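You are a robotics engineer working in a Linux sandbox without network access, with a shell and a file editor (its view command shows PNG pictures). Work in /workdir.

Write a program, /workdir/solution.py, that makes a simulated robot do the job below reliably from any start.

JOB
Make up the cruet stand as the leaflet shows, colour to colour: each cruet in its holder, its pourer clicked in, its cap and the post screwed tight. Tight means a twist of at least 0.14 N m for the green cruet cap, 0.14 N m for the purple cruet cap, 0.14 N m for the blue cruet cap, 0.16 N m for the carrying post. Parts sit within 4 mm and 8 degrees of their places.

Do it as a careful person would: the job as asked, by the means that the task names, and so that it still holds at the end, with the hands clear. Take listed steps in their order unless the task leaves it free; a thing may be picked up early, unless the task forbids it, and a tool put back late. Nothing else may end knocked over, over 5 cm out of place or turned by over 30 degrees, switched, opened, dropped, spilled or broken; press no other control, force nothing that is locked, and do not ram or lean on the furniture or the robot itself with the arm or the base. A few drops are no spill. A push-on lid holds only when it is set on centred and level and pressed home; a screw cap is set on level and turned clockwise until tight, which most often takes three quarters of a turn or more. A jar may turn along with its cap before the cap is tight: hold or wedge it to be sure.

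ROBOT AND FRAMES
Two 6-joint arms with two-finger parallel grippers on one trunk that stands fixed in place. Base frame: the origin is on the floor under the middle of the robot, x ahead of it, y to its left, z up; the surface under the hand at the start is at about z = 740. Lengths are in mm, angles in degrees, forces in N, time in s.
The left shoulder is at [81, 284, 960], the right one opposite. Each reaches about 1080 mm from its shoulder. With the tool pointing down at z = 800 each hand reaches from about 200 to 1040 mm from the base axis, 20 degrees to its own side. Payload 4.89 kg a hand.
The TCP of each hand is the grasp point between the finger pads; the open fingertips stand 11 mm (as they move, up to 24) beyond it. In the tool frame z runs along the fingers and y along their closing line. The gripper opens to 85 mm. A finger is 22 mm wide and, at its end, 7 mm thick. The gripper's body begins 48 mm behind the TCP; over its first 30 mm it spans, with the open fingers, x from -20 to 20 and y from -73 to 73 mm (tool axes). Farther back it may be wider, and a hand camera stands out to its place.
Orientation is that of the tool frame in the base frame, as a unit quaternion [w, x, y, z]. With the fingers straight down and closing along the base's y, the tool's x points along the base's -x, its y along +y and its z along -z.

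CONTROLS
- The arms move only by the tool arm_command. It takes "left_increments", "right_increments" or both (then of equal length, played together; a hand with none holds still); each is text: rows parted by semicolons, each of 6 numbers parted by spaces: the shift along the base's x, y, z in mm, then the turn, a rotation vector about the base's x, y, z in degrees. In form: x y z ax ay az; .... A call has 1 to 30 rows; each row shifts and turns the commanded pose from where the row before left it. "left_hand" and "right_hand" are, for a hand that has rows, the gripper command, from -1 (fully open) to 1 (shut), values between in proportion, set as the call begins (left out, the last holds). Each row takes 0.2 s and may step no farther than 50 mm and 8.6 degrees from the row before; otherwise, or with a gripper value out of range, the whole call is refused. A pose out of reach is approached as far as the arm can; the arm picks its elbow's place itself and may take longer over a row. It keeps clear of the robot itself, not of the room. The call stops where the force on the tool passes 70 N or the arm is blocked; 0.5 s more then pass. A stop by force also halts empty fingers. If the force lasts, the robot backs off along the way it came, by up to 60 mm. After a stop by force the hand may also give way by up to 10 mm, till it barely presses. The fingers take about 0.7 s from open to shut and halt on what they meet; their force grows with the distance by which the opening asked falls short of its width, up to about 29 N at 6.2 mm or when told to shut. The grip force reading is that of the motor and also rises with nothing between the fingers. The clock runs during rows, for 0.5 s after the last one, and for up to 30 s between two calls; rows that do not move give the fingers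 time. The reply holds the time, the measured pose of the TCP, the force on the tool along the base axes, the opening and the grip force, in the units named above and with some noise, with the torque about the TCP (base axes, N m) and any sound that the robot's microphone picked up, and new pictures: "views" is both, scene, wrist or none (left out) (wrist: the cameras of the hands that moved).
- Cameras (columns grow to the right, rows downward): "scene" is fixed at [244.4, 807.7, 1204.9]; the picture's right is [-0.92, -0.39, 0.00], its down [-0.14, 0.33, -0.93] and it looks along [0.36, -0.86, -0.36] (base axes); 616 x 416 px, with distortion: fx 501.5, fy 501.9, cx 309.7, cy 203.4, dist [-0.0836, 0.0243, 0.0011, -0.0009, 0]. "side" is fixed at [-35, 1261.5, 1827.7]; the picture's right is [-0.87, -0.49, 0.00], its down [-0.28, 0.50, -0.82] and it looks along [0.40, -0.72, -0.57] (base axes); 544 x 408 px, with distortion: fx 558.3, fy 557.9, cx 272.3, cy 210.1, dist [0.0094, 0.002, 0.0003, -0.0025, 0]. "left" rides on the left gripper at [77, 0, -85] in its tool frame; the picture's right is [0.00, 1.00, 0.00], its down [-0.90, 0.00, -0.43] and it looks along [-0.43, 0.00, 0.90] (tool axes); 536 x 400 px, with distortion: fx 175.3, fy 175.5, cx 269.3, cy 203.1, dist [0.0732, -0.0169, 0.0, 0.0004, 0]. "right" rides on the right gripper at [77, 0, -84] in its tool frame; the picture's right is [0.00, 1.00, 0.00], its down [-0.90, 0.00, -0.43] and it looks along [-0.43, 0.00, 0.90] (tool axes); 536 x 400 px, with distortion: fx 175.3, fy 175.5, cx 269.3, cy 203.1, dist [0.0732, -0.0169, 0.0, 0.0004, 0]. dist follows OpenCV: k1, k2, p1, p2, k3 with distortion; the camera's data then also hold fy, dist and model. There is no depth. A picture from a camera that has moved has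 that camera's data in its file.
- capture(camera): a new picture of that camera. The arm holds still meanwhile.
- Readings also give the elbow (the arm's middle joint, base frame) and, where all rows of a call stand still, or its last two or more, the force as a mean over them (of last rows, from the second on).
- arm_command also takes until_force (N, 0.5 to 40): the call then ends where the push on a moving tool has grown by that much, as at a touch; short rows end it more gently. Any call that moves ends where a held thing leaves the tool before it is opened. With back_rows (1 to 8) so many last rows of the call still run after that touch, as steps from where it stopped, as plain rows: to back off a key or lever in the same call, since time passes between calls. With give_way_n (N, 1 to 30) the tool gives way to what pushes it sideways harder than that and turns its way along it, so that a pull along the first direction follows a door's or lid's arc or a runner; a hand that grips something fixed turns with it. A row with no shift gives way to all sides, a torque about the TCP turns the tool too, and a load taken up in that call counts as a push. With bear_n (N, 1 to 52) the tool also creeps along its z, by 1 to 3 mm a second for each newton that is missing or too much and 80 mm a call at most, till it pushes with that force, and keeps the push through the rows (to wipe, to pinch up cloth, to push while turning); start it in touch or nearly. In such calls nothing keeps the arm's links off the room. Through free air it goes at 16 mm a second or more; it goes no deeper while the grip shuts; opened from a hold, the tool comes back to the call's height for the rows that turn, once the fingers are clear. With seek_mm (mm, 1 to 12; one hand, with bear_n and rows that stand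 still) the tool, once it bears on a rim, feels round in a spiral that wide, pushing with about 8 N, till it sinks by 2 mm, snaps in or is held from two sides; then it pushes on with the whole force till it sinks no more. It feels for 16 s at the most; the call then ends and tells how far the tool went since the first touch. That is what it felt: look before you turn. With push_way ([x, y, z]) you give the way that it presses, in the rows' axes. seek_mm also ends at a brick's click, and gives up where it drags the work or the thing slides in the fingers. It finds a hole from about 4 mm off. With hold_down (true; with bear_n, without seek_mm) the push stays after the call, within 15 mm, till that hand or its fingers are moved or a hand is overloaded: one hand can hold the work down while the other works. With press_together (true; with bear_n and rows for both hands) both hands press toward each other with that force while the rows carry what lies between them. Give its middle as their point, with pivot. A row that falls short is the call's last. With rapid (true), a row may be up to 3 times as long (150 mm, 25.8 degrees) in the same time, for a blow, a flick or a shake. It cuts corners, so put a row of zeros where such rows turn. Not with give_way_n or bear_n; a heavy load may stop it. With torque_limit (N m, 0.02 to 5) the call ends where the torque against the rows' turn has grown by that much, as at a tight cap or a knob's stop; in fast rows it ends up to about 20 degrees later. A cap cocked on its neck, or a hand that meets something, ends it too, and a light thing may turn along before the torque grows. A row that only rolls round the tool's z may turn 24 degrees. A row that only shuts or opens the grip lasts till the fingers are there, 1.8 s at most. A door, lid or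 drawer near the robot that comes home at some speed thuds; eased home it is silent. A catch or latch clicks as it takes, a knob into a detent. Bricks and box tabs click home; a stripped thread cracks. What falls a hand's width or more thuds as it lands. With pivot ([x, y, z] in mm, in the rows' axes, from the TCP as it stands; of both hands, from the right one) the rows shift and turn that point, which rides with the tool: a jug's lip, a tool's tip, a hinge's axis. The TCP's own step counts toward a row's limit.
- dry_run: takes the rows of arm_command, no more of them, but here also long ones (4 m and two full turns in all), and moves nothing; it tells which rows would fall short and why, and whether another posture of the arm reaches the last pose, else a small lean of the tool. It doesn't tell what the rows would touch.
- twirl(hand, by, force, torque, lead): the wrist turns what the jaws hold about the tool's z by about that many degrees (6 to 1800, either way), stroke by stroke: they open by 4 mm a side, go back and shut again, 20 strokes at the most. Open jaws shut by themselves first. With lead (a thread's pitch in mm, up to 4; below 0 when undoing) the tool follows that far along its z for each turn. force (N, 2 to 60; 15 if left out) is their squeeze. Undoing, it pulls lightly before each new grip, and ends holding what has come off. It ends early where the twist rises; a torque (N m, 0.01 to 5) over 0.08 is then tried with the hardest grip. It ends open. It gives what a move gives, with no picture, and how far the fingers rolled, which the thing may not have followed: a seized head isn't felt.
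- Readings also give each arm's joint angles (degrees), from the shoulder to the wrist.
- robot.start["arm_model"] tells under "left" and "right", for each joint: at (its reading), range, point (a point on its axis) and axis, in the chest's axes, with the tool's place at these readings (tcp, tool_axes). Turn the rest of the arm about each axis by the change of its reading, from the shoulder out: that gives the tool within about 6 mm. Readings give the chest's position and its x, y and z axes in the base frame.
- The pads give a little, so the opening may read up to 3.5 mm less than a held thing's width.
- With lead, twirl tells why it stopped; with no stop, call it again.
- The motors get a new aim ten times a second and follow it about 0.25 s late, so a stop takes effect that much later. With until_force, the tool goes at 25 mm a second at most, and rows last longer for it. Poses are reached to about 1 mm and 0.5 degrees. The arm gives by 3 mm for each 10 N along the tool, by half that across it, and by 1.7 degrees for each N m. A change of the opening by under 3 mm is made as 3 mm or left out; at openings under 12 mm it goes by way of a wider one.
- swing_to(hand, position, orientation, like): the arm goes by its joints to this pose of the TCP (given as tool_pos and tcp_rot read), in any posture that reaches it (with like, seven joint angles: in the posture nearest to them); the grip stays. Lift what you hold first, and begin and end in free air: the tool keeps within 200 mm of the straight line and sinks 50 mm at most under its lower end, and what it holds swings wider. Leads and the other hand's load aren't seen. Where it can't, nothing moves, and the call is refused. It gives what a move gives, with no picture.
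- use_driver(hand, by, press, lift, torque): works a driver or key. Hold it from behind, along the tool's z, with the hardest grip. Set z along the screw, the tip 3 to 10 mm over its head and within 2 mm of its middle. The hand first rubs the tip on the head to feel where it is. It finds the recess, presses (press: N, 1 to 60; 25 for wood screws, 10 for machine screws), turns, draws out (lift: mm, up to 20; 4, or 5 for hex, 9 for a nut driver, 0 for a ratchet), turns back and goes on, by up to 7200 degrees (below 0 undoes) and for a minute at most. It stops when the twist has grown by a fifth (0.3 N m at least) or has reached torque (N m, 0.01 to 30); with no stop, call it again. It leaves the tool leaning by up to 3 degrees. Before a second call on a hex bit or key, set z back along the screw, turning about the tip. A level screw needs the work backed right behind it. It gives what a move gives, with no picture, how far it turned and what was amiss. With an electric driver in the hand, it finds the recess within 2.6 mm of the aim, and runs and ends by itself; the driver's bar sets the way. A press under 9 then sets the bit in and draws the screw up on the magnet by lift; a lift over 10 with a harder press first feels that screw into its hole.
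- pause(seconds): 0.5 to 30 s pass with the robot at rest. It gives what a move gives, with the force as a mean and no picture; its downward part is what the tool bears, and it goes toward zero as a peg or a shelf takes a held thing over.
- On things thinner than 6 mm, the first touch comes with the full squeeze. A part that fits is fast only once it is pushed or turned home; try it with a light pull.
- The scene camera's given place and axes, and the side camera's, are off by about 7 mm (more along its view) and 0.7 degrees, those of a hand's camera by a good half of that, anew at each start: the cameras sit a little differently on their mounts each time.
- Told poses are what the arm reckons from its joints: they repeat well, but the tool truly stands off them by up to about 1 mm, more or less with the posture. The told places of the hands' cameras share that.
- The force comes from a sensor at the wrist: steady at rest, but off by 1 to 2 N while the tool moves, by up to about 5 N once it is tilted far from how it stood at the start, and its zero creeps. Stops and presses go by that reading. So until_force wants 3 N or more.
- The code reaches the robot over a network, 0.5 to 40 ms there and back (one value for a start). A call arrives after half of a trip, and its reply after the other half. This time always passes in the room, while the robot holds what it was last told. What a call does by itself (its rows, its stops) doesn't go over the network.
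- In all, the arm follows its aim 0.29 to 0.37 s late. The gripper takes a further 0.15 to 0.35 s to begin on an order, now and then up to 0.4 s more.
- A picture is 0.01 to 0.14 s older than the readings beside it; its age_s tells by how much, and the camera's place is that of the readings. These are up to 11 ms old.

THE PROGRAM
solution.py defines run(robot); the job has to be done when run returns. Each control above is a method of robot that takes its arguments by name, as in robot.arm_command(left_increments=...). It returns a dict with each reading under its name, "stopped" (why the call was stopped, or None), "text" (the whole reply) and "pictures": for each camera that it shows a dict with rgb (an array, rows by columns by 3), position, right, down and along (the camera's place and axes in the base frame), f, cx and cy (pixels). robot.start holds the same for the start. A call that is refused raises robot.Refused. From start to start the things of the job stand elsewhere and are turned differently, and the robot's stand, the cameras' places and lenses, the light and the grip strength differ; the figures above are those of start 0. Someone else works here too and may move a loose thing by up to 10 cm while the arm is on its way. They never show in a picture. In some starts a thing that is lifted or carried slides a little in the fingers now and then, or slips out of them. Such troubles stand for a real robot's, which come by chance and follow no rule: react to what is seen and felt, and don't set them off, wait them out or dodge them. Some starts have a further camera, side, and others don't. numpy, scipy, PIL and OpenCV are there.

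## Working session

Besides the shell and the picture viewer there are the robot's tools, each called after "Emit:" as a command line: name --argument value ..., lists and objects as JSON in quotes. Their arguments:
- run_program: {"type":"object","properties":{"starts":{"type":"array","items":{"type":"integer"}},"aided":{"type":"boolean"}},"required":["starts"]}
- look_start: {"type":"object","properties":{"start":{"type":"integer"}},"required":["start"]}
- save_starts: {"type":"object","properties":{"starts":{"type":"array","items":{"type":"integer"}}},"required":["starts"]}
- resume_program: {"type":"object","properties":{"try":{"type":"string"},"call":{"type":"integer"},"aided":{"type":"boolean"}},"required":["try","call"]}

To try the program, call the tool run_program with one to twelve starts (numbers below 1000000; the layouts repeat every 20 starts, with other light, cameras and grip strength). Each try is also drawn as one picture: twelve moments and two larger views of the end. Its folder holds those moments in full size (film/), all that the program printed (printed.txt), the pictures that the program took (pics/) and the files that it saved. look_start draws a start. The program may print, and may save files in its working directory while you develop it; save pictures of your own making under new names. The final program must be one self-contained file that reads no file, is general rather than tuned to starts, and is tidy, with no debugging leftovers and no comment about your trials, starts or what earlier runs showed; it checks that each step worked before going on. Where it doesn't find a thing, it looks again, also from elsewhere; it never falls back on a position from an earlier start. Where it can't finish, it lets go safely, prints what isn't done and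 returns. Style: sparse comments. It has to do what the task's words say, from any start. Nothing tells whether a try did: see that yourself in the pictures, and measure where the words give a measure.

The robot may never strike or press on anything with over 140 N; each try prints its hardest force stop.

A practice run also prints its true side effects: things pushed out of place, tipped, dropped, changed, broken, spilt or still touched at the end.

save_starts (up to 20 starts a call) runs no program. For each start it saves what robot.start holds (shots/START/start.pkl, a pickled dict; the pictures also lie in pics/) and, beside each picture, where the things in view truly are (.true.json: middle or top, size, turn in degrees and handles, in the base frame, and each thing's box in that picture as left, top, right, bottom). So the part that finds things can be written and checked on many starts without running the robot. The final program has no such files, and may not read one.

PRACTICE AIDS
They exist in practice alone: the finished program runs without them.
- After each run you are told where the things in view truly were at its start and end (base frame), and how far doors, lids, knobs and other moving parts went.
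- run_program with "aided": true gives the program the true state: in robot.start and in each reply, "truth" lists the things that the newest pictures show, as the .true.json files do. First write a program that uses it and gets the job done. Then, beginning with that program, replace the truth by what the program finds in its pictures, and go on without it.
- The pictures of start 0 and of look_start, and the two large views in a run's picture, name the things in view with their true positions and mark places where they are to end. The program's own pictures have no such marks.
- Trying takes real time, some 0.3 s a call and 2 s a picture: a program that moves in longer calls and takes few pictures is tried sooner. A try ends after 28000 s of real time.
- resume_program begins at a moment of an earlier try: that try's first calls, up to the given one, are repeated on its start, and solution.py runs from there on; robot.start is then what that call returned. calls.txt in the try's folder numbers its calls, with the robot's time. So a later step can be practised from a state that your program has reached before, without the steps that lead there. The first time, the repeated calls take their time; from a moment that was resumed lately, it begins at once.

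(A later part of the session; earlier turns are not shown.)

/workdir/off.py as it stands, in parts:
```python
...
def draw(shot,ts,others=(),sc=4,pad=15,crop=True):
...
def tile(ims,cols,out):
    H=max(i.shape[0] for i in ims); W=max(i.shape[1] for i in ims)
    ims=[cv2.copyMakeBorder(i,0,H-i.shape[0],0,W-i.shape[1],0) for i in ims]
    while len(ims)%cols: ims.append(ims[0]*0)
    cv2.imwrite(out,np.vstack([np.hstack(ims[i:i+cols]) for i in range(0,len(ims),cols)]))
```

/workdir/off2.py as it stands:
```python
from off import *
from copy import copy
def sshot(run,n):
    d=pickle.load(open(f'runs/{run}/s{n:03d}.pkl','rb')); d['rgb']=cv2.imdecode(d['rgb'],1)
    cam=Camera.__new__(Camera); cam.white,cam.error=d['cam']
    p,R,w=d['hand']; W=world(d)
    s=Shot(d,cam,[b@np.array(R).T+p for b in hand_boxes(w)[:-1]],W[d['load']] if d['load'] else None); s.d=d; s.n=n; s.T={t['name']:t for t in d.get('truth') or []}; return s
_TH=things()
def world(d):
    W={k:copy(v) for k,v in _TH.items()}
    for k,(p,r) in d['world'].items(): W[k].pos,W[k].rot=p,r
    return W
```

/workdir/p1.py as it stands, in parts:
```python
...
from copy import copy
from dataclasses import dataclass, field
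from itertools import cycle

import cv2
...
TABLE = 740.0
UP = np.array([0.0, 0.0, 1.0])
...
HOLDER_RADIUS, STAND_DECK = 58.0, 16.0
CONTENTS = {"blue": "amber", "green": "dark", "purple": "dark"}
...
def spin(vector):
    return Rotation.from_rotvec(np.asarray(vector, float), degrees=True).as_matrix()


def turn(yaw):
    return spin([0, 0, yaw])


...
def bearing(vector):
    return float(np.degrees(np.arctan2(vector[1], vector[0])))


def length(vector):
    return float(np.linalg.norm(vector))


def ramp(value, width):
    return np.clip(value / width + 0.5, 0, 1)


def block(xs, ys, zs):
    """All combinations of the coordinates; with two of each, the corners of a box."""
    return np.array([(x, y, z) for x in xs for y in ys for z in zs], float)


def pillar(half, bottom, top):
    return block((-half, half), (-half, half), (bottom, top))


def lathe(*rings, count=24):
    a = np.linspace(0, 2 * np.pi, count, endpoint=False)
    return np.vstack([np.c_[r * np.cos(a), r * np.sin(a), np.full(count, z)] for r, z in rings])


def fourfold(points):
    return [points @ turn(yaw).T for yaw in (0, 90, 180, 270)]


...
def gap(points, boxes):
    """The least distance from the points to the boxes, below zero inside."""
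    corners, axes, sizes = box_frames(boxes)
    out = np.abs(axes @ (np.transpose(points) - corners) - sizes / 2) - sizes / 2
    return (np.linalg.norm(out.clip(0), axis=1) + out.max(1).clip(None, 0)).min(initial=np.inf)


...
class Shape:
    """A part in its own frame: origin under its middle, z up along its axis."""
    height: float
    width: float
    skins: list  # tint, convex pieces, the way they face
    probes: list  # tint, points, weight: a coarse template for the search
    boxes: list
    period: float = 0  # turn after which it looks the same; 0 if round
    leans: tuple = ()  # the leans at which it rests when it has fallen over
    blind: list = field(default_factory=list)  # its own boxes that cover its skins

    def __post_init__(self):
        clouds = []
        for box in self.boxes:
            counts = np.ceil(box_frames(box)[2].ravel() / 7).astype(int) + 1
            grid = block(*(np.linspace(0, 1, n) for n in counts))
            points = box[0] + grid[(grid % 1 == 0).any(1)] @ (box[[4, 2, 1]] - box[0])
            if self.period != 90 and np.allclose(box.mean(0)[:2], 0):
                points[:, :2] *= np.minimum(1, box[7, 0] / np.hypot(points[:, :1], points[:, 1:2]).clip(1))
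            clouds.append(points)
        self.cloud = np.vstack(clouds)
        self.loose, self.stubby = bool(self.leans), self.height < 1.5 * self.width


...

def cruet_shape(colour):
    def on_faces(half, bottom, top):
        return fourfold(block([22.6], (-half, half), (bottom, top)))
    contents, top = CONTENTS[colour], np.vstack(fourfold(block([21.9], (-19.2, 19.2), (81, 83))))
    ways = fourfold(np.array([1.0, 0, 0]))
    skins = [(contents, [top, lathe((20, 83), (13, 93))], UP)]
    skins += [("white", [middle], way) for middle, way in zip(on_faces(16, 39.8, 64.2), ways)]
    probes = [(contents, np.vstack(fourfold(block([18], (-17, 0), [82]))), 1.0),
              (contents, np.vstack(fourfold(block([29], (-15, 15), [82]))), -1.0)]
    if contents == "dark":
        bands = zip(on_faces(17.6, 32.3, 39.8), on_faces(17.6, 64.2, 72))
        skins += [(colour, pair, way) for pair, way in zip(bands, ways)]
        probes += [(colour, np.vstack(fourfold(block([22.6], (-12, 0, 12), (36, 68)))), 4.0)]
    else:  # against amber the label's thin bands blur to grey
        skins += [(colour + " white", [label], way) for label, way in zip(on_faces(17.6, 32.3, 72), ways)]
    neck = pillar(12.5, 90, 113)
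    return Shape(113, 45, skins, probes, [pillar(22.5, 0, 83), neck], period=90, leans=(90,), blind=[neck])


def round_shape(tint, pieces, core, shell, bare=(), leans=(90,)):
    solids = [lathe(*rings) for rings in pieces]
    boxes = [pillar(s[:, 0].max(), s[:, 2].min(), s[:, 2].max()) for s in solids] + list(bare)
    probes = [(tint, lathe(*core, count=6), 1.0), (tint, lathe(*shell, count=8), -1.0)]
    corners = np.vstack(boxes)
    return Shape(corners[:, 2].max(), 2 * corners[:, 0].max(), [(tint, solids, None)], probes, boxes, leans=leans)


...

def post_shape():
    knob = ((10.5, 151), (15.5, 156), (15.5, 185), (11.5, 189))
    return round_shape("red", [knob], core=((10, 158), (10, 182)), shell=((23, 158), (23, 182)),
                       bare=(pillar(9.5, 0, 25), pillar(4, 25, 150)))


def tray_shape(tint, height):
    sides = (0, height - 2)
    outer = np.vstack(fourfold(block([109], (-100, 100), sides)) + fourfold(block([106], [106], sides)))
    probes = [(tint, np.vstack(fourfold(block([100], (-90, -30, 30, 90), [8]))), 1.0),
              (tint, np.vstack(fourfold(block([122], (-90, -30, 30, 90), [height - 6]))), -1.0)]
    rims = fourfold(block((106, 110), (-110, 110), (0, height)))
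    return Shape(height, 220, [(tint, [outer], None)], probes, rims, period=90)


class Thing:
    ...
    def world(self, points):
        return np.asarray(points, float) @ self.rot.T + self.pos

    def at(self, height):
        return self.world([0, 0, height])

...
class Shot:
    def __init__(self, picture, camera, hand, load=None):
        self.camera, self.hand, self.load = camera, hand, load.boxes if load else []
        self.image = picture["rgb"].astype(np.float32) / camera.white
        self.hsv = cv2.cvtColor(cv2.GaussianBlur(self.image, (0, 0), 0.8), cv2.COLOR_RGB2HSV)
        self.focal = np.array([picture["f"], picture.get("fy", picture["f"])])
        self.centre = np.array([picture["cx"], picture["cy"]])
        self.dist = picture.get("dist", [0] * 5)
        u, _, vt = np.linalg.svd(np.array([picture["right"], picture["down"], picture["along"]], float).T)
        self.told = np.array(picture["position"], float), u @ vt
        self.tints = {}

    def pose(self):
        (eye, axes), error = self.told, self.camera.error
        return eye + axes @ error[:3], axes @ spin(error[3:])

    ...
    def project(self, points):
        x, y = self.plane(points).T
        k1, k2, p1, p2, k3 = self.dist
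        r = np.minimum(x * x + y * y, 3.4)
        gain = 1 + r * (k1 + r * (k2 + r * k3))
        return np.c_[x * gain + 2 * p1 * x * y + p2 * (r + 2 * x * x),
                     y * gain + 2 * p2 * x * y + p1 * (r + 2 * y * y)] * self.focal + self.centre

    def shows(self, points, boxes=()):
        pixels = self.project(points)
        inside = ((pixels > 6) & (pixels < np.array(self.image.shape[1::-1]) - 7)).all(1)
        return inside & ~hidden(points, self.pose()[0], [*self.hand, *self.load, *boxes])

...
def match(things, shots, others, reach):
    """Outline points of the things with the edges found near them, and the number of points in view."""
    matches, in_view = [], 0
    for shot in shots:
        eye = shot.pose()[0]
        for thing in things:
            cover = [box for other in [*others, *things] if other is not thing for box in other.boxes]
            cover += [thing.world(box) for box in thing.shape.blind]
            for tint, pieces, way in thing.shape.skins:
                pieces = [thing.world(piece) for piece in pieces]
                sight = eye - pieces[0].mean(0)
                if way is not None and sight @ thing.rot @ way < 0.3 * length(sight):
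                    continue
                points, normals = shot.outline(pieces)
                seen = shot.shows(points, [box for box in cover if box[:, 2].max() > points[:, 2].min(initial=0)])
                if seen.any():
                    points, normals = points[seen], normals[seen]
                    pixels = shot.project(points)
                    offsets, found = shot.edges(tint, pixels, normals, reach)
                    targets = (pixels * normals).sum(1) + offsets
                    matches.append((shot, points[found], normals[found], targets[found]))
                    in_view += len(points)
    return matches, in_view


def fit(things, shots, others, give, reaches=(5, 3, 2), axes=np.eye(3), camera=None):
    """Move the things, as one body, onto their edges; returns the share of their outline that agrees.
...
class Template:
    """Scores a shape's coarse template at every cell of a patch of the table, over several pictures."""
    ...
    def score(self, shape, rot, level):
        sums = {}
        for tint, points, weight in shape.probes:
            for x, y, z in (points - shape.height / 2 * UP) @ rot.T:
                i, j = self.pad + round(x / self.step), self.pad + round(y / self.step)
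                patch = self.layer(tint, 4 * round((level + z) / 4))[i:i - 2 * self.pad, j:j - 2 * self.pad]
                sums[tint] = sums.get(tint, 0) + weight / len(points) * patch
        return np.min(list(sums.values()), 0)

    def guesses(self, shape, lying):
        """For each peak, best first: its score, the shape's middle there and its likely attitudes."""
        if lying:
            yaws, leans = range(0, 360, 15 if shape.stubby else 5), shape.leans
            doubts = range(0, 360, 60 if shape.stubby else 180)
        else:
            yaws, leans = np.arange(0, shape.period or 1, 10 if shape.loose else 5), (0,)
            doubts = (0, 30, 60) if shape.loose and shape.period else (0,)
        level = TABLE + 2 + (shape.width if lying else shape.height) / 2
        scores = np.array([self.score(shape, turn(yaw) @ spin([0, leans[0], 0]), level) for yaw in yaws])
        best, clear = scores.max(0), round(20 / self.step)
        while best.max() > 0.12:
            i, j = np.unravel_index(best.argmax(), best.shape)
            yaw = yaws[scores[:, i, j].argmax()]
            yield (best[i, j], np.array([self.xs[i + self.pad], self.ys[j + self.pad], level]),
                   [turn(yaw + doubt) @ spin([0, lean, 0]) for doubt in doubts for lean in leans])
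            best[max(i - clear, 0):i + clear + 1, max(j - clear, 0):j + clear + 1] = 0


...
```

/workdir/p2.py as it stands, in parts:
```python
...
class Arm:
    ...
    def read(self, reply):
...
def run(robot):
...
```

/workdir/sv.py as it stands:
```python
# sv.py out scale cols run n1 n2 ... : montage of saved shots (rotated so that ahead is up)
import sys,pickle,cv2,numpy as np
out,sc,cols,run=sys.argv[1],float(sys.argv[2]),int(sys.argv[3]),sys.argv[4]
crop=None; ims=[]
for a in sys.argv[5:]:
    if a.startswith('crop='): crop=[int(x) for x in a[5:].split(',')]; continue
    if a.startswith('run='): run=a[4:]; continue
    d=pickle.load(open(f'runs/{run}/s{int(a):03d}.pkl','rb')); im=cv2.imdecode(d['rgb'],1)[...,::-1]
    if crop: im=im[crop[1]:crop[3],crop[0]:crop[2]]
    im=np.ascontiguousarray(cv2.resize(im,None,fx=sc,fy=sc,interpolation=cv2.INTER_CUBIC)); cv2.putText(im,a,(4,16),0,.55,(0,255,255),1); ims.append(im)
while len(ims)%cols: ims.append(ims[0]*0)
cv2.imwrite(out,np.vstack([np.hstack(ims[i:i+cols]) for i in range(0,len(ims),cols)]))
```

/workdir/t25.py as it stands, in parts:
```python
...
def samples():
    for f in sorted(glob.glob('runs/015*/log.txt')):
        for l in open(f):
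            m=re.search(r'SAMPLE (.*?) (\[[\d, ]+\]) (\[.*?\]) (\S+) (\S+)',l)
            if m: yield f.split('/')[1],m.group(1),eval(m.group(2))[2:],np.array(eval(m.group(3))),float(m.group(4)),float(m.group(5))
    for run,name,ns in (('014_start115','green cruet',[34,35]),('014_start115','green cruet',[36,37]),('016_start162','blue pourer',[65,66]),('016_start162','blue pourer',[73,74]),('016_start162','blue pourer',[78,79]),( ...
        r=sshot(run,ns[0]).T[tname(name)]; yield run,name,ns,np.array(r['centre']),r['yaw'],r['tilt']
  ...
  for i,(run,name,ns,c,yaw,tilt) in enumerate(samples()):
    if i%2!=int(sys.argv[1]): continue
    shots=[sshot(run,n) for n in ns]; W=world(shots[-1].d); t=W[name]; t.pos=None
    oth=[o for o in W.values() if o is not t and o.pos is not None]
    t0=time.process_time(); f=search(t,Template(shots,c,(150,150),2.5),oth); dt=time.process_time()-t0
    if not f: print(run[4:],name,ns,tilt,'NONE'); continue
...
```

View /workdir/v/a.png

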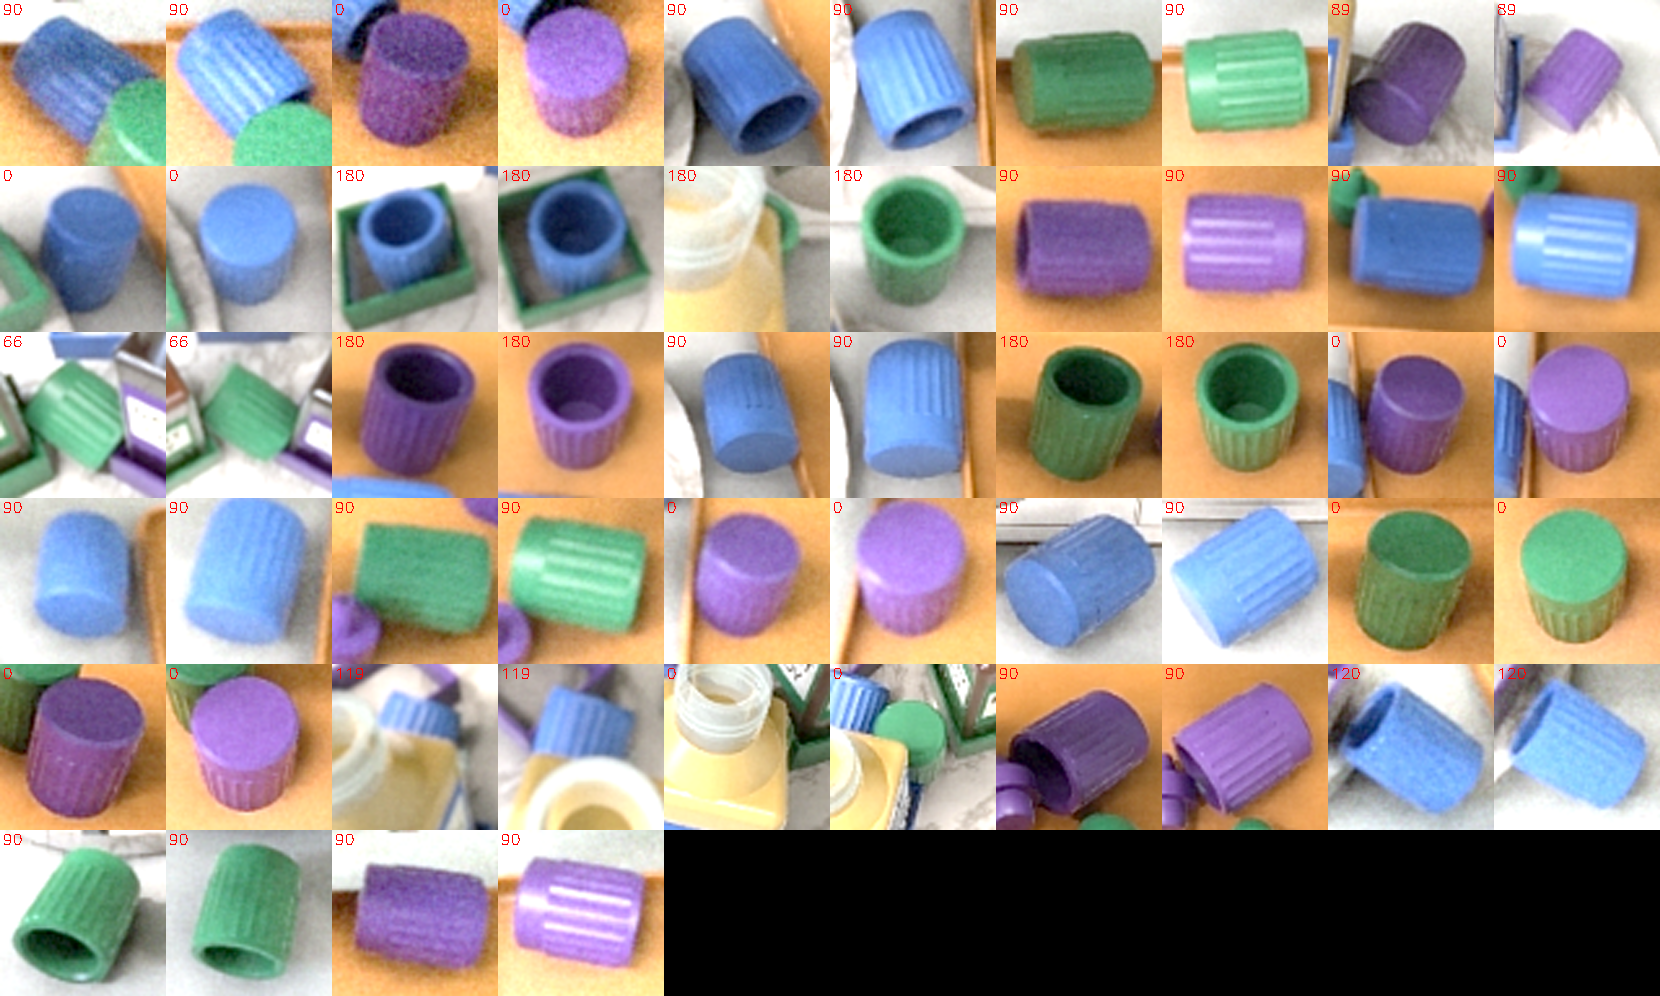

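```bash
cd /workdir && python - <<'E'
s=open('p1.py').read()
old=s[s.index("    def guesses(self, shape, lying):"):]
new='''    def guesses(self, shape, leans, lift):
        """For each peak, best first: its score, the shape's middle there and its likely attitudes."""
        if leans[0]:
            yaws, doubts = range(0, 360, 15 if shape.stubby else 5), range(0, 360, 60 if shape.stubby else 180)
        else:
            yaws = np.arange(0, shape.period or 1, 10 if shape.loose else 5)
            doubts = (0, 30, 60) if shape.loose and shape.period else (0,)
        level = TABLE + lift - ((shape.cloud - shape.height / 2 * UP) @ spin([0, leans[0], 0])[2]).min()
        scores = np.array([self.score(shape, turn(yaw) @ spin([0, leans[0], 0]), level) for yaw in yaws])
        best, clear = scores.max(0), round(20 / self.step)
        while best.max() > 0.12:
            i, j = np.unravel_index(best.argmax(), best.shape)
            yaw = yaws[scores[:, i, j].argmax()]
            yield (best[i, j], np.array([self.xs[i + self.pad], self.ys[j + self.pad], level]),
                   [turn(yaw + doubt) @ spin([0, lean, 0]) for doubt in doubts for lean in leans])
            best[max(i - clear, 0):i + clear + 1, max(j - clear, 0):j + clear + 1] = 0


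def search(thing, template, others, askew=False):
    """The thing's most likely pose, as a copy of it, and its quality; with askew it may be propped on something."""
    shape, found = thing.shape, [(0.0, thing)]

    def examine(guess, weight):
        head = guess.at(0.8 * shape.height)[None]
        shots = sorted(template.shots, key=lambda shot: (not shot.shows(head)[0], length(shot.pose()[0] - head)))[:4]
        fallen = guess.lean > 10
        give = 6, 6, 4 * shape.loose, 0, 8 * (askew and fallen), 25 * bool(fallen or shape.period)
        return weight * fit([guess], shots, others, give, axes=turn(bearing(guess.rot[:, 2]))), guess

    if thing.pos is not None:
        found.append(examine(copy(thing), 1))
    rests = [((0,), 2), (shape.leans, 2)] if shape.loose else [((0,), 0)]
    if askew:
        rests = [((lean,), lift) for lean in range(0, 140, 22) for lift in (2, STAND_DECK)]
    taken = [box for other in others if other.shape.loose and shape.loose for box in other.boxes]
    for leans, lift in rests:
        peaks = (peak for peak in template.guesses(shape, leans, lift) if gap([peak[1]], taken) > 3)
        for _, (score, middle, rots) in zip(range(3), peaks):
            for rot in rots:
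                guess = copy(thing)
                guess.pos, guess.rot = middle - rot[:, 2] * shape.height / 2, rot
                result = examine(guess, min(1, score / 0.35))
                if -5 < guess.bottom - TABLE < STAND_DECK + 12:
                    found.append(result)
    return sorted(found, key=lambda pair: -pair[0])


def mouth_up(cap, shots):
    """Above zero if the pictures show the dark mouth where the cap's top should be, or no mouth at its foot."""
    evidence = 0.0
    for shot in shots:
        for height, way in ((0, -1), (cap.shape.height, 1)):
            sight, rings = shot.pose()[0] - cap.at(height), cap.world(lathe((9, height), (14.5, height)))
            if way * sight @ cap.rot[:, 2] > 0.4 * length(sight) and shot.shows(rings).all():
                columns, rows = shot.project(rings).round().astype(int).T
                inside, rim = np.median(shot.hsv[rows, columns, 2].reshape(2, -1), 1)
                evidence += way * (0.85 - inside / rim)
    return evidence
'''
s=s.replace(old,new)
open('p1.py','w').write(s)
s=open('t25.py').read()
old=s[s.index("    t0=time.process_time()"):]
new='''    t0=time.process_time(); tp=Template(shots,c,(150,150),2.5); f=search(t,tp,oth); f2=search(t,tp,oth,True); dt=time.process_time()-t0
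    out='%s %s z %d tilt %d:'%(run[9:],name,c[2],tilt)
    for x in (f,f2):
        g=x[0][1]
        if g.pos is None: out+=' NONE'; continue
        e=g.middle-c; out+=' | q %.2f lean %d e %.0f'%(x[0][0],g.lean,length(e))
        if 'cap' in name: out+=' m %.2f'%mouth_up(g,shots)
    print(out,'cpu %.1f'%dt,flush=True)
'''
open('t25.py','w').write(s.replace(old,new))
E
export OMP_NUM_THREADS=1; (timeout 560 python t25.py 0 v > v/t21_0.txt 2>&1 & timeout 560 python t25.py 1 v > v/t21_1.txt 2>&1; wait); cat v/t21_0.txt v/t21_1.txt | sed 's/ post / the post /' | sort -k3,3 -k7,7n
```

```text
140 purple cap z 764 tilt 0: | q 0.76 lean 0 e 3 m -0.31 | q 0.76 lean 2 e 3 m -0.34 cpu 1.7
142 blue cap z 760 tilt 0: | q 0.88 lean 0 e 2 m -0.36 | q 0.88 lean 0 e 2 m -0.36 cpu 1.9
149 purple cap z 764 tilt 0: | q 0.72 lean 0 e 3 m -0.13 | q 0.74 lean 0 e 2 m -0.13 cpu 1.8
152 purple cap z 764 tilt 0: | q 0.80 lean 0 e 2 m -0.35 | q 0.82 lean 1 e 2 m -0.44 cpu 1.6
153 green cap z 764 tilt 0: | q 0.57 lean 0 e 1 m -0.29 | q 0.61 lean 16 e 5 m -0.33 cpu 1.8
153 purple cap z 764 tilt 0: | q 0.72 lean 0 e 1 m -0.30 | q 0.77 lean 5 e 1 m -0.39 cpu 1.8
156 green cap z 776 tilt 0: | q 0.63 lean 0 e 16 m -0.22 | q 0.89 lean 21 e 10 m -0.37 cpu 1.0
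147 green cap z 780 tilt 66: | q 0.60 lean 89 e 9 m -0.10 | q 0.78 lean 111 e 2 m 0.00 cpu 1.6
141 purple cap z 773 tilt 89: | q 0.74 lean 89 e 4 m -0.04 | q 0.80 lean 88 e 2 m -0.09 cpu 1.7
140 blue cap z 761 tilt 90: | q 0.80 lean 89 e 1 m 0.00 | q 0.82 lean 86 e 1 m 0.00 cpu 1.4
141 blue cap z 757 tilt 90: | q 0.85 lean 89 e 2 m -0.31 | q 0.85 lean 89 e 2 m -0.27 cpu 1.8
141 green cap z 761 tilt 90: | q 0.72 lean 89 e 1 m 0.00 | q 0.73 lean 89 e 1 m 0.00 cpu 1.7
144 purple cap z 761 tilt 90: | q 0.74 lean 89 e 0 m 0.00 | q 0.76 lean 91 e 0 m 0.00 cpu 2.0
147 blue cap z 761 tilt 90: | q 0.89 lean 89 e 1 m 0.00 | q 0.89 lean 90 e 1 m 0.00 cpu 1.7
149 blue cap z 757 tilt 90: | q 0.90 lean 89 e 2 m 0.19 | q 0.90 lean 89 e 2 m 0.17 cpu 1.7
152 blue cap z 757 tilt 90: | q 0.86 lean 89 e 3 m 0.20 | q 0.86 lean 89 e 3 m 0.20 cpu 1.8
152 green cap z 760 tilt 90: | q 0.83 lean 89 e 2 m 0.00 | q 0.85 lean 89 e 2 m 0.00 cpu 1.6
153 blue cap z 757 tilt 90: | q 0.84 lean 89 e 0 m -0.21 | q 0.84 lean 90 e 1 m 0.24 cpu 2.0
156 purple cap z 761 tilt 90: | q 0.31 lean 0 e 7 m -0.41 | q 0.85 lean 88 e 2 m -0.18 cpu 1.7
158 green cap z 757 tilt 90: | q 0.82 lean 89 e 2 m -0.45 | q 0.83 lean 88 e 2 m -0.40 cpu 1.8
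158 purple cap z 761 tilt 90: | q 0.84 lean 89 e 1 m 0.00 | q 0.84 lean 91 e 2 m 0.00 cpu 1.7
156 blue cap z 779 tilt 119: | q 0.61 lean 89 e 26 m 0.00 | q 0.79 lean 113 e 3 m 0.00 cpu 1.2
158 blue cap z 764 tilt 120: | q 0.52 lean 89 e 3 m 0.00 | q 0.81 lean 118 e 1 m 0.00 cpu 1.5
144 blue cap z 776 tilt 180: | q 0.81 lean 89 e 24 m 0.00 | q 0.74 lean 4 e 6 m 0.84 cpu 1.6
144 green cap z 760 tilt 180: | q 0.77 lean 0 e 1 m 0.31 | q 0.79 lean 3 e 1 m 0.33 cpu 1.8
147 purple cap z 764 tilt 180: | q 0.82 lean 0 e 1 m 0.87 | q 0.84 lean 0 e 1 m 0.85 cpu 1.8
149 green cap z 764 tilt 180: | q 0.71 lean 0 e 3 m 0.92 | q 0.71 lean 0 e 3 m 0.92 cpu 2.0
140 blue cruet z 796 tilt 0: | q 0.75 lean 0 e 2 | q 0.75 lean 0 e 2 cpu 1.9
141 purple cruet z 796 tilt 0: | q 0.78 lean 0 e 1 | q 0.78 lean 0 e 1 cpu 2.4
144 green cruet z 796 tilt 0: | q 0.71 lean 0 e 2 | q 0.71 lean 0 e 2 cpu 2.3
147 blue cruet z 796 tilt 0: | q 0.76 lean 0 e 1 | q 0.76 lean 0 e 2 cpu 1.9
152 green cruet z 796 tilt 0: | q 0.68 lean 0 e 1 | q 0.68 lean 0 e 1 cpu 2.5
153 blue cruet z 796 tilt 0: | q 0.74 lean 0 e 2 | q 0.74 lean 0 e 2 cpu 2.0
115 green cruet z 795 tilt 69: | q 0.26 lean 89 e 47 | q 0.73 lean 110 e 9 cpu 2.5
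115 green cruet z 795 tilt 69: | q 0.33 lean 89 e 54 | q 0.71 lean 110 e 9 cpu 2.3
149 purple cruet z 776 tilt 79: | q 0.26 lean 89 e 22 | q 0.53 lean 101 e 10 cpu 2.4
156 purple cruet z 766 tilt 90: | q 0.80 lean 89 e 3 | q 0.79 lean 88 e 2 cpu 2.5
158 purple cruet z 762 tilt 90: | q 0.50 lean 89 e 8 | q 0.80 lean 89 e 9 cpu 2.5
141 the post z 839 tilt 0: | q 0.81 lean 0 e 1 | q 0.81 lean 0 e 1 cpu 0.9
147 the post z 835 tilt 0: | q 0.84 lean 0 e 1 | q 0.84 lean 0 e 1 cpu 0.9
149 the post z 835 tilt 0: | q 0.81 lean 0 e 2 | q 0.82 lean 0 e 2 cpu 0.9
152 the post z 835 tilt 0: | q 0.81 lean 0 e 1 | q 0.81 lean 0 e 1 cpu 0.9
153 the post z 839 tilt 0: | q 0.81 lean 0 e 2 | q 0.81 lean 0 e 2 cpu 0.9
156 the post z 839 tilt 0: | q 0.82 lean 0 e 1 | q 0.82 lean 0 e 1 cpu 0.9
158 the post z 839 tilt 0: | q 0.85 lean 0 e 3 | q 0.85 lean 0 e 3 cpu 0.9
144 the post z 771 tilt 100: | q 0.70 lean 89 e 151 | q 0.77 lean 112 e 23 cpu 0.8
153 green pourer z 771 tilt 0: | q 0.64 lean 0 e 15 | q 0.67 lean 129 e 12 cpu 1.2
141 purple pourer z 769 tilt 64: | q 0.41 lean 128 e 15 | q 0.54 lean 78 e 1 cpu 1.7
142 green pourer z 757 tilt 64: | q 0.84 lean 64 e 2 | q 0.86 lean 59 e 2 cpu 1.8
153 purple pourer z 757 tilt 64: | q 0.73 lean 64 e 1 | q 0.78 lean 55 e 2 cpu 2.1
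156 green pourer z 757 tilt 64: | q 0.73 lean 63 e 1 | q 0.74 lean 63 e 2 cpu 2.1
140 green pourer z 752 tilt 90: | q 0.75 lean 89 e 1 | q 0.77 lean 86 e 1 cpu 1.7
141 green pourer z 752 tilt 90: | q 0.82 lean 89 e 2 | q 0.79 lean 95 e 1 cpu 1.8
144 green pourer z 752 tilt 90: | q 0.61 lean 64 e 2 | q 0.76 lean 88 e 0 cpu 1.5
144 purple pourer z 756 tilt 90: | q 0.75 lean 89 e 1 | q 0.76 lean 44 e 150 cpu 1.8
149 green pourer z 752 tilt 90: | q 0.80 lean 89 e 2 | q 0.83 lean 86 e 2 cpu 1.5
149 purple pourer z 768 tilt 90: | q 0.64 lean 128 e 16 | q 0.80 lean 130 e 14 cpu 1.4
152 green pourer z 755 tilt 90: | q 0.65 lean 89 e 3 | q 0.71 lean 77 e 3 cpu 1.5
152 purple pourer z 752 tilt 90: | q 0.85 lean 89 e 1 | q 0.88 lean 87 e 1 cpu 1.6
156 purple pourer z 755 tilt 90: | q 0.84 lean 89 e 1 | q 0.86 lean 92 e 1 cpu 1.7
158 green pourer z 752 tilt 90: | q 0.85 lean 89 e 1 | q 0.85 lean 87 e 2 cpu 1.5
158 purple pourer z 752 tilt 90: | q 0.71 lean 89 e 1 | q 0.72 lean 76 e 1 cpu 1.6
162 blue pourer z 751 tilt 127: | q 0.85 lean 128 e 1 | q 0.84 lean 129 e 1 cpu 1.6
162 blue pourer z 751 tilt 127: | q 0.87 lean 128 e 2 | q 0.88 lean 129 e 2 cpu 1.4
147 green pourer z 751 tilt 128: | q 0.82 lean 128 e 1 | q 0.81 lean 119 e 2 cpu 1.7
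147 purple pourer z 751 tilt 128: | q 0.83 lean 128 e 1 | q 0.84 lean 130 e 1 cpu 1.4
162 blue pourer z 751 tilt 128: | q 0.82 lean 128 e 1 | q 0.82 lean 127 e 1 cpu 1.8
162 blue pourer z 751 tilt 128: | q 0.84 lean 128 e 1 | q 0.84 lean 128 e 1 cpu 1.6
162 blue pourer z 751 tilt 128: | q 0.84 lean 128 e 2 | q 0.86 lean 115 e 4 cpu 1.4
```

```bash
cd /workdir && python sv.py v/a.png 1.5 2 015_start144 86 87 run=015_start153 81 run=016_start160 2
```

```text
(no output)
```

View /workdir/v/a.png

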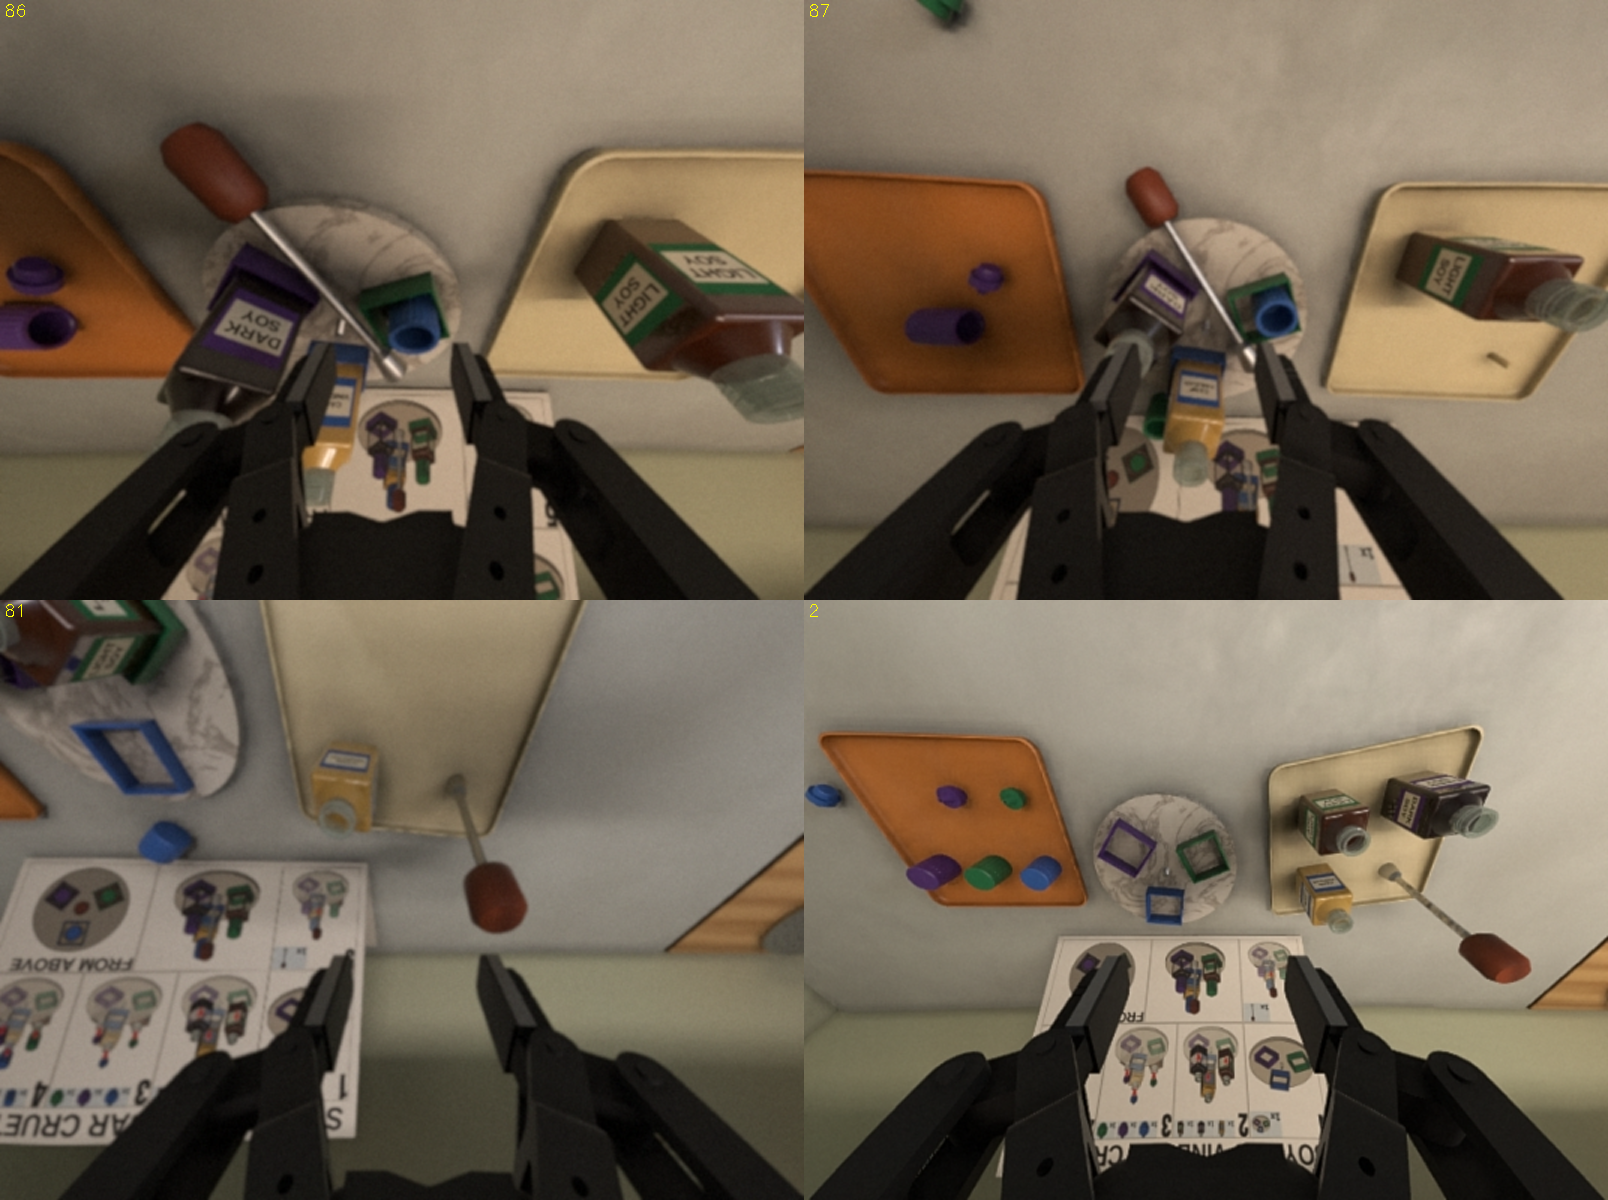

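```bash
cd /workdir && python - <<'E'
s=open('p1.py').read()
def rep(a,b):
    global s
    assert s.count(a)==1,(s.count(a),a); s=s.replace(a,b)
rep('''    blind: list = field(default_factory=list)  # its own boxes that cover its skins
''','''    blind: tuple = ()  # its own boxes that cover its skins
    fallen_skins: tuple = ()  # these two tell its ends apart when it lies
    fallen_probes: tuple = ()
''')
rep("from dataclasses import dataclass, field","from dataclasses import dataclass")
rep('''    neck = pillar(12.5, 90, 113)
    return Shape(113, 45, skins, probes, [pillar(22.5, 0, 83), neck], period=90, leans=(90,), blind=[neck])
''','''    neck, body = pillar(12.5, 90, 113), np.vstack(fourfold(block([21.9], (-19.2, 19.2), (1, 83))))
    return Shape(113, 45, skins, probes, [pillar(22.5, 0, 83), neck], period=90, leans=(90,), blind=(neck,),
                 fallen_skins=((contents, [body, lathe((20, 83), (13, 93))], None),))
''')
rep('''def round_shape(tint, pieces, core, shell, bare=(), leans=(90,)):''','''def round_shape(tint, pieces, core, shell, bare=(), leans=(90,), **more):''')
rep('''    return Shape(corners[:, 2].max(), 2 * corners[:, 0].max(), [(tint, solids, None)], probes, boxes, leans=leans)
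''','''    height, width = corners[:, 2].max(), 2 * corners[:, 0].max()
    return Shape(height, width, [(tint, solids, None)], probes, boxes, leans=leans, **more)
''')
rep('''                       bare=(pillar(9.5, 0, 25), pillar(4, 25, 150)))
''','''                       bare=(pillar(9.5, 0, 25), pillar(4, 25, 150)),
                       fallen_probes=(("edge", block([0], [0], range(50, 140, 10)), 0.5),))
''')
rep('''        self.tints = {}
''','''        contrast = cv2.morphologyEx(self.hsv[..., 2], cv2.MORPH_GRADIENT, np.ones((7, 7)))
        self.tints = {"edge": ramp(contrast - 0.2, 0.2)}
''')
rep('''            for tint, pieces, way in thing.shape.skins:
''','''            for tint, pieces, way in [*thing.shape.skins, *thing.shape.fallen_skins * (thing.lean > 45)]:
''')
rep('''        for tint, points, weight in shape.probes:
''','''        for tint, points, weight in [*shape.probes, *shape.fallen_probes * int(rot[2, 2] < 0.7)]:
''')
old=s[s.index("def search(thing"):s.index("def mouth_up")]
new='''def search(thing, template, others, close=False):
    """The quality of the thing's likeliest pose, and a copy of it there. Close pictures may show it propped askew."""
    shape, found = thing.shape, [(0.0, thing)]
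    taken = [box for other in others if other.shape.loose and shape.loose for box in other.boxes]

    def examine(guess, weight, askew=False):
        head = guess.at(0.8 * shape.height)[None]
        shots = sorted(template.shots, key=lambda shot: (not shot.shows(head)[0], length(shot.pose()[0] - head)))[:4]
        fallen = guess.lean > 10
        give = 6, 6, 4 * shape.loose, 0, 8 * (askew and fallen), 25 * bool(fallen or shape.period)
        quality = fit([guess], shots, others, give, axes=turn(bearing(guess.rot[:, 2])))
        if guess.bottom > TABLE - 6:
            found.append((weight * quality - 0.1 * askew, guess))

    def scan(leans, lift, askew=False):
        peaks = (peak for peak in template.guesses(shape, leans, lift) if gap([peak[1]], taken) > 3)
        for score, middle, rots in islice(peaks, 3):
            for rot in rots:
                guess = copy(thing)
                guess.pos, guess.rot = middle - rot[:, 2] * shape.height / 2, rot
                examine(guess, min(1, score / 0.35), askew)

    if thing.pos is not None:
        examine(copy(thing), 1)
    scan((0,), 2 * shape.loose)
    if shape.loose:
        scan(shape.leans, 2)
    if shape.loose and close and max(quality for quality, _ in found) < 0.65:
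        for lean, lift in product(range(0, 140, 22), (2, STAND_DECK)):
            scan((lean,), lift, askew=True)
    return max(found, key=lambda pair: pair[0])


'''
s=s.replace(old,new)
rep("from itertools import cycle\n","from itertools import cycle, islice, product\n")
open('p1.py','w').write(s)
s=open('t25.py').read()
rep("f=search(t,tp,oth); f2=search(t,tp,oth,True);","f=[search(t,tp,oth,True)];")
rep("for x in (f,f2):","for x in (f,):")
rep("    print(out,'cpu","    if f[0][0]<0.62 or length(e)>4 or abs(g.lean-tilt)>10 or 'cruet' in name and tilt: print(out,'cpu")
open('t25.py','w').write(s)
E
export OMP_NUM_THREADS=1; (timeout 560 python t25.py 0 v > v/t21_0.txt 2>&1 & timeout 560 python t25.py 1 v > v/t21_1.txt 2>&1; wait); cat v/t21_0.txt v/t21_1.txt | sed 's/ post / the post /' | sort -k3,3 -k7,7n
```

```text
153 green cap z 764 tilt 0: | q 0.57 lean 0 e 1 m -0.29 cpu 1.7
156 green cap z 776 tilt 0: | q 0.79 lean 21 e 10 m -0.37 cpu 1.1
147 green cap z 780 tilt 66: | q 0.68 lean 111 e 2 m 0.00 cpu 1.6
144 blue cap z 776 tilt 180: | q 0.81 lean 89 e 24 m 0.00 cpu 0.1
144 green cap z 760 tilt 180: | q 0.77 lean 0 e 1 m 0.31 cpu 0.2
147 purple cap z 764 tilt 180: | q 0.82 lean 0 e 1 m 0.87 cpu 0.2
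149 green cap z 764 tilt 180: | q 0.71 lean 0 e 3 m 0.92 cpu 0.2
115 green cruet z 795 tilt 69: | q 0.39 lean 69 e 2 cpu 3.0
115 green cruet z 795 tilt 69: | q 0.40 lean 110 e 9 cpu 2.8
149 purple cruet z 776 tilt 79: | q 0.38 lean 77 e 2 cpu 2.7
156 purple cruet z 766 tilt 90: | q 0.68 lean 89 e 2 cpu 0.5
158 purple cruet z 762 tilt 90: | q 0.26 lean 89 e 31 cpu 2.9
144 the post z 771 tilt 100: | q 0.69 lean 89 e 15 cpu 0.1
153 green pourer z 771 tilt 0: | q 0.64 lean 0 e 15 cpu 1.3
141 purple pourer z 769 tilt 64: | q 0.44 lean 78 e 1 cpu 1.6
149 purple pourer z 768 tilt 90: | q 0.70 lean 130 e 14 cpu 1.5
```

```bash
cd /workdir && cat > t27.py <<'E'
from t25 import *
ims=[]
for run,name,ns,c,yaw,tilt in samples():
    if not ('cruet' in name and tilt>5): continue
    shots=[sshot(run,n) for n in ns]; W=world(shots[-1].d); t=W[name]; t.pos=None
    oth=[o for o in W.values() if o is not t and o.pos is not None]
    q,g=search(t,Template(shots,c,(150,150),2.5),oth,True)
    for s in shots:
        sk=g.shape.skins; g.shape.skins=[*sk,*g.shape.fallen_skins]; im=draw(s,[g],oth,sc=2,pad=20); g.shape.skins=sk
        ims.append(im[:330,:330])
tile(ims,5,'v/a.png')
E
python t27.py
```

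```text
(no output)
```

View /workdir/v/a.png

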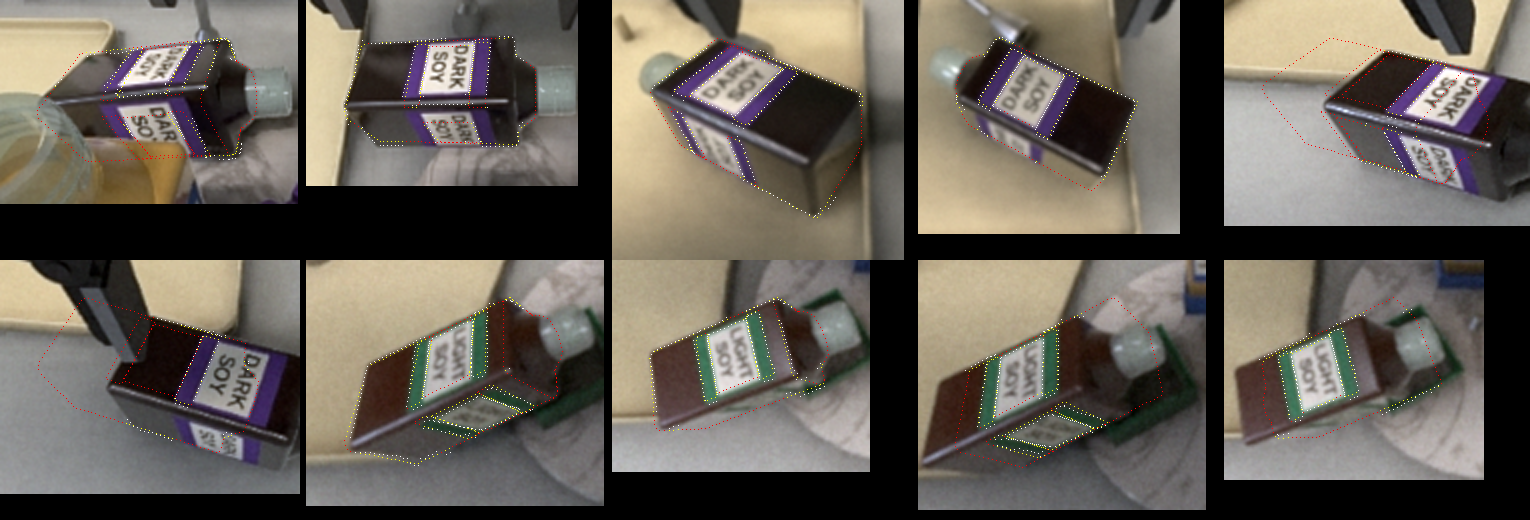

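```bash
cd /workdir && python - <<'E'
s=open('p1.py').read()
def rep(a,b):
    global s
    assert s.count(a)==1,(s.count(a),a); s=s.replace(a,b)
old=s[s.index("def cruet_shape(colour):"):s.index("def round_shape")]
new='''def cruet_shape(colour):
    def on_faces(half, bottom, top):
        return fourfold(block([22.6], (-half, half), (bottom, top)))

    def on_upper_face(ys, zs):
        return block([-22], ys, zs)
    contents, top = CONTENTS[colour], np.vstack(fourfold(block([21.9], (-19.2, 19.2), (81, 83))))
    ways, neck = fourfold(np.array([1.0, 0, 0])), pillar(12.5, 90, 113)
    skins = [(contents, [top, lathe((20, 83), (13, 93))], UP)]
    skins += [("white", [middle], way) for middle, way in zip(on_faces(16, 39.8, 64.2), ways)]
    probes = [(contents, np.vstack(fourfold(block([18], (-17, 0), [82]))), 1.0),
              (contents, np.vstack(fourfold(block([29], (-15, 15), [82]))), -1.0)]
    fallen_probes = [(contents, on_upper_face((-14, 0, 14), (5, 15, 26, 78)), 1.0),
                     (contents, on_upper_face((-12, 12), (-8, 44, 60)), -1.0)]
    if contents == "dark":
        bands = zip(on_faces(17.6, 32.3, 39.8), on_faces(17.6, 64.2, 72))
        skins += [(colour, pair, way) for pair, way in zip(bands, ways)]
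        probes += [(colour, np.vstack(fourfold(block([22.6], (-12, 0, 12), (36, 68)))), 4.0)]
        fallen_probes += [(colour, on_upper_face((-12, 0, 12), (36, 68)), 1.5)]
    else:  # against amber the label's thin bands blur to grey
        skins += [(colour + " white", [label], way) for label, way in zip(on_faces(17.6, 32.3, 72), ways)]
    return Shape(113, 45, skins, probes, [pillar(22.5, 0, 83), neck], period=90, leans=(90,), blind=(neck,),
                 fallen_skins=((contents, [on_upper_face((-21, 21), (0.5, 83))], None),), fallen_probes=fallen_probes)


'''
s=s.replace(old,new)
rep('''    fallen_skins: tuple = ()  # these two tell its ends apart when it lies
    fallen_probes: tuple = ()
''','''    fallen_skins: tuple = ()  # further skins, and another template, for when it lies with its x axis down
    fallen_probes: list = None
''')
rep('''bare=(), leans=(90,), **more):''','''bare=(), leans=(90,)):''')
rep('''probes, boxes, leans=leans, **more)''','''probes, boxes, leans=leans)''')
old=s[s.index("def post_shape"):s.index("def tray_shape")]
s=s.replace(old,'''def post_shape():
    knob = ((10.5, 151), (15.5, 156), (15.5, 185), (11.5, 189))
    shape = round_shape("red", [knob], core=((10, 158), (10, 182)), shell=((23, 158), (23, 182)),
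                        bare=(pillar(9.5, 0, 25), pillar(4, 25, 150)))
    shape.fallen_probes = [*shape.probes, ("edge", block([0], [0], range(50, 140, 10)), 0.5)]
    return shape


''')
rep('''[*shape.probes, *shape.fallen_probes * int(rot[2, 2] < 0.7)]:''','''rot[2, 2] < 0.7 and shape.fallen_probes or shape.probes:''')
open('p1.py','w').write(s)
s=open('t25.py').read()
rep("    if i%2!=int(sys.argv[1]): continue","    if i%2!=int(sys.argv[1]) or (len(sys.argv)>3 and sys.argv[3] not in name): continue")
open('t25.py','w').write(s)
E
export OMP_NUM_THREADS=1; (timeout 560 python t25.py 0 v cruet > v/t21_0.txt 2>&1 & timeout 560 python t25.py 1 v cruet > v/t21_1.txt 2>&1; wait); cat v/t21_0.txt v/t21_1.txt | sed 's/ post / the post /' | sort -k3,3 -k7,7n; python t27.py
```

```text
115 green cruet z 795 tilt 69: | q 0.49 lean 110 e 10 cpu 2.9
115 green cruet z 795 tilt 69: | q 0.49 lean 110 e 9 cpu 3.0
149 purple cruet z 776 tilt 79: | q 0.34 lean 89 e 14 cpu 2.5
156 purple cruet z 766 tilt 90: | q 0.64 lean 89 e 2 cpu 2.8
158 purple cruet z 762 tilt 90: | q 0.58 lean 89 e 2 cpu 2.9
```

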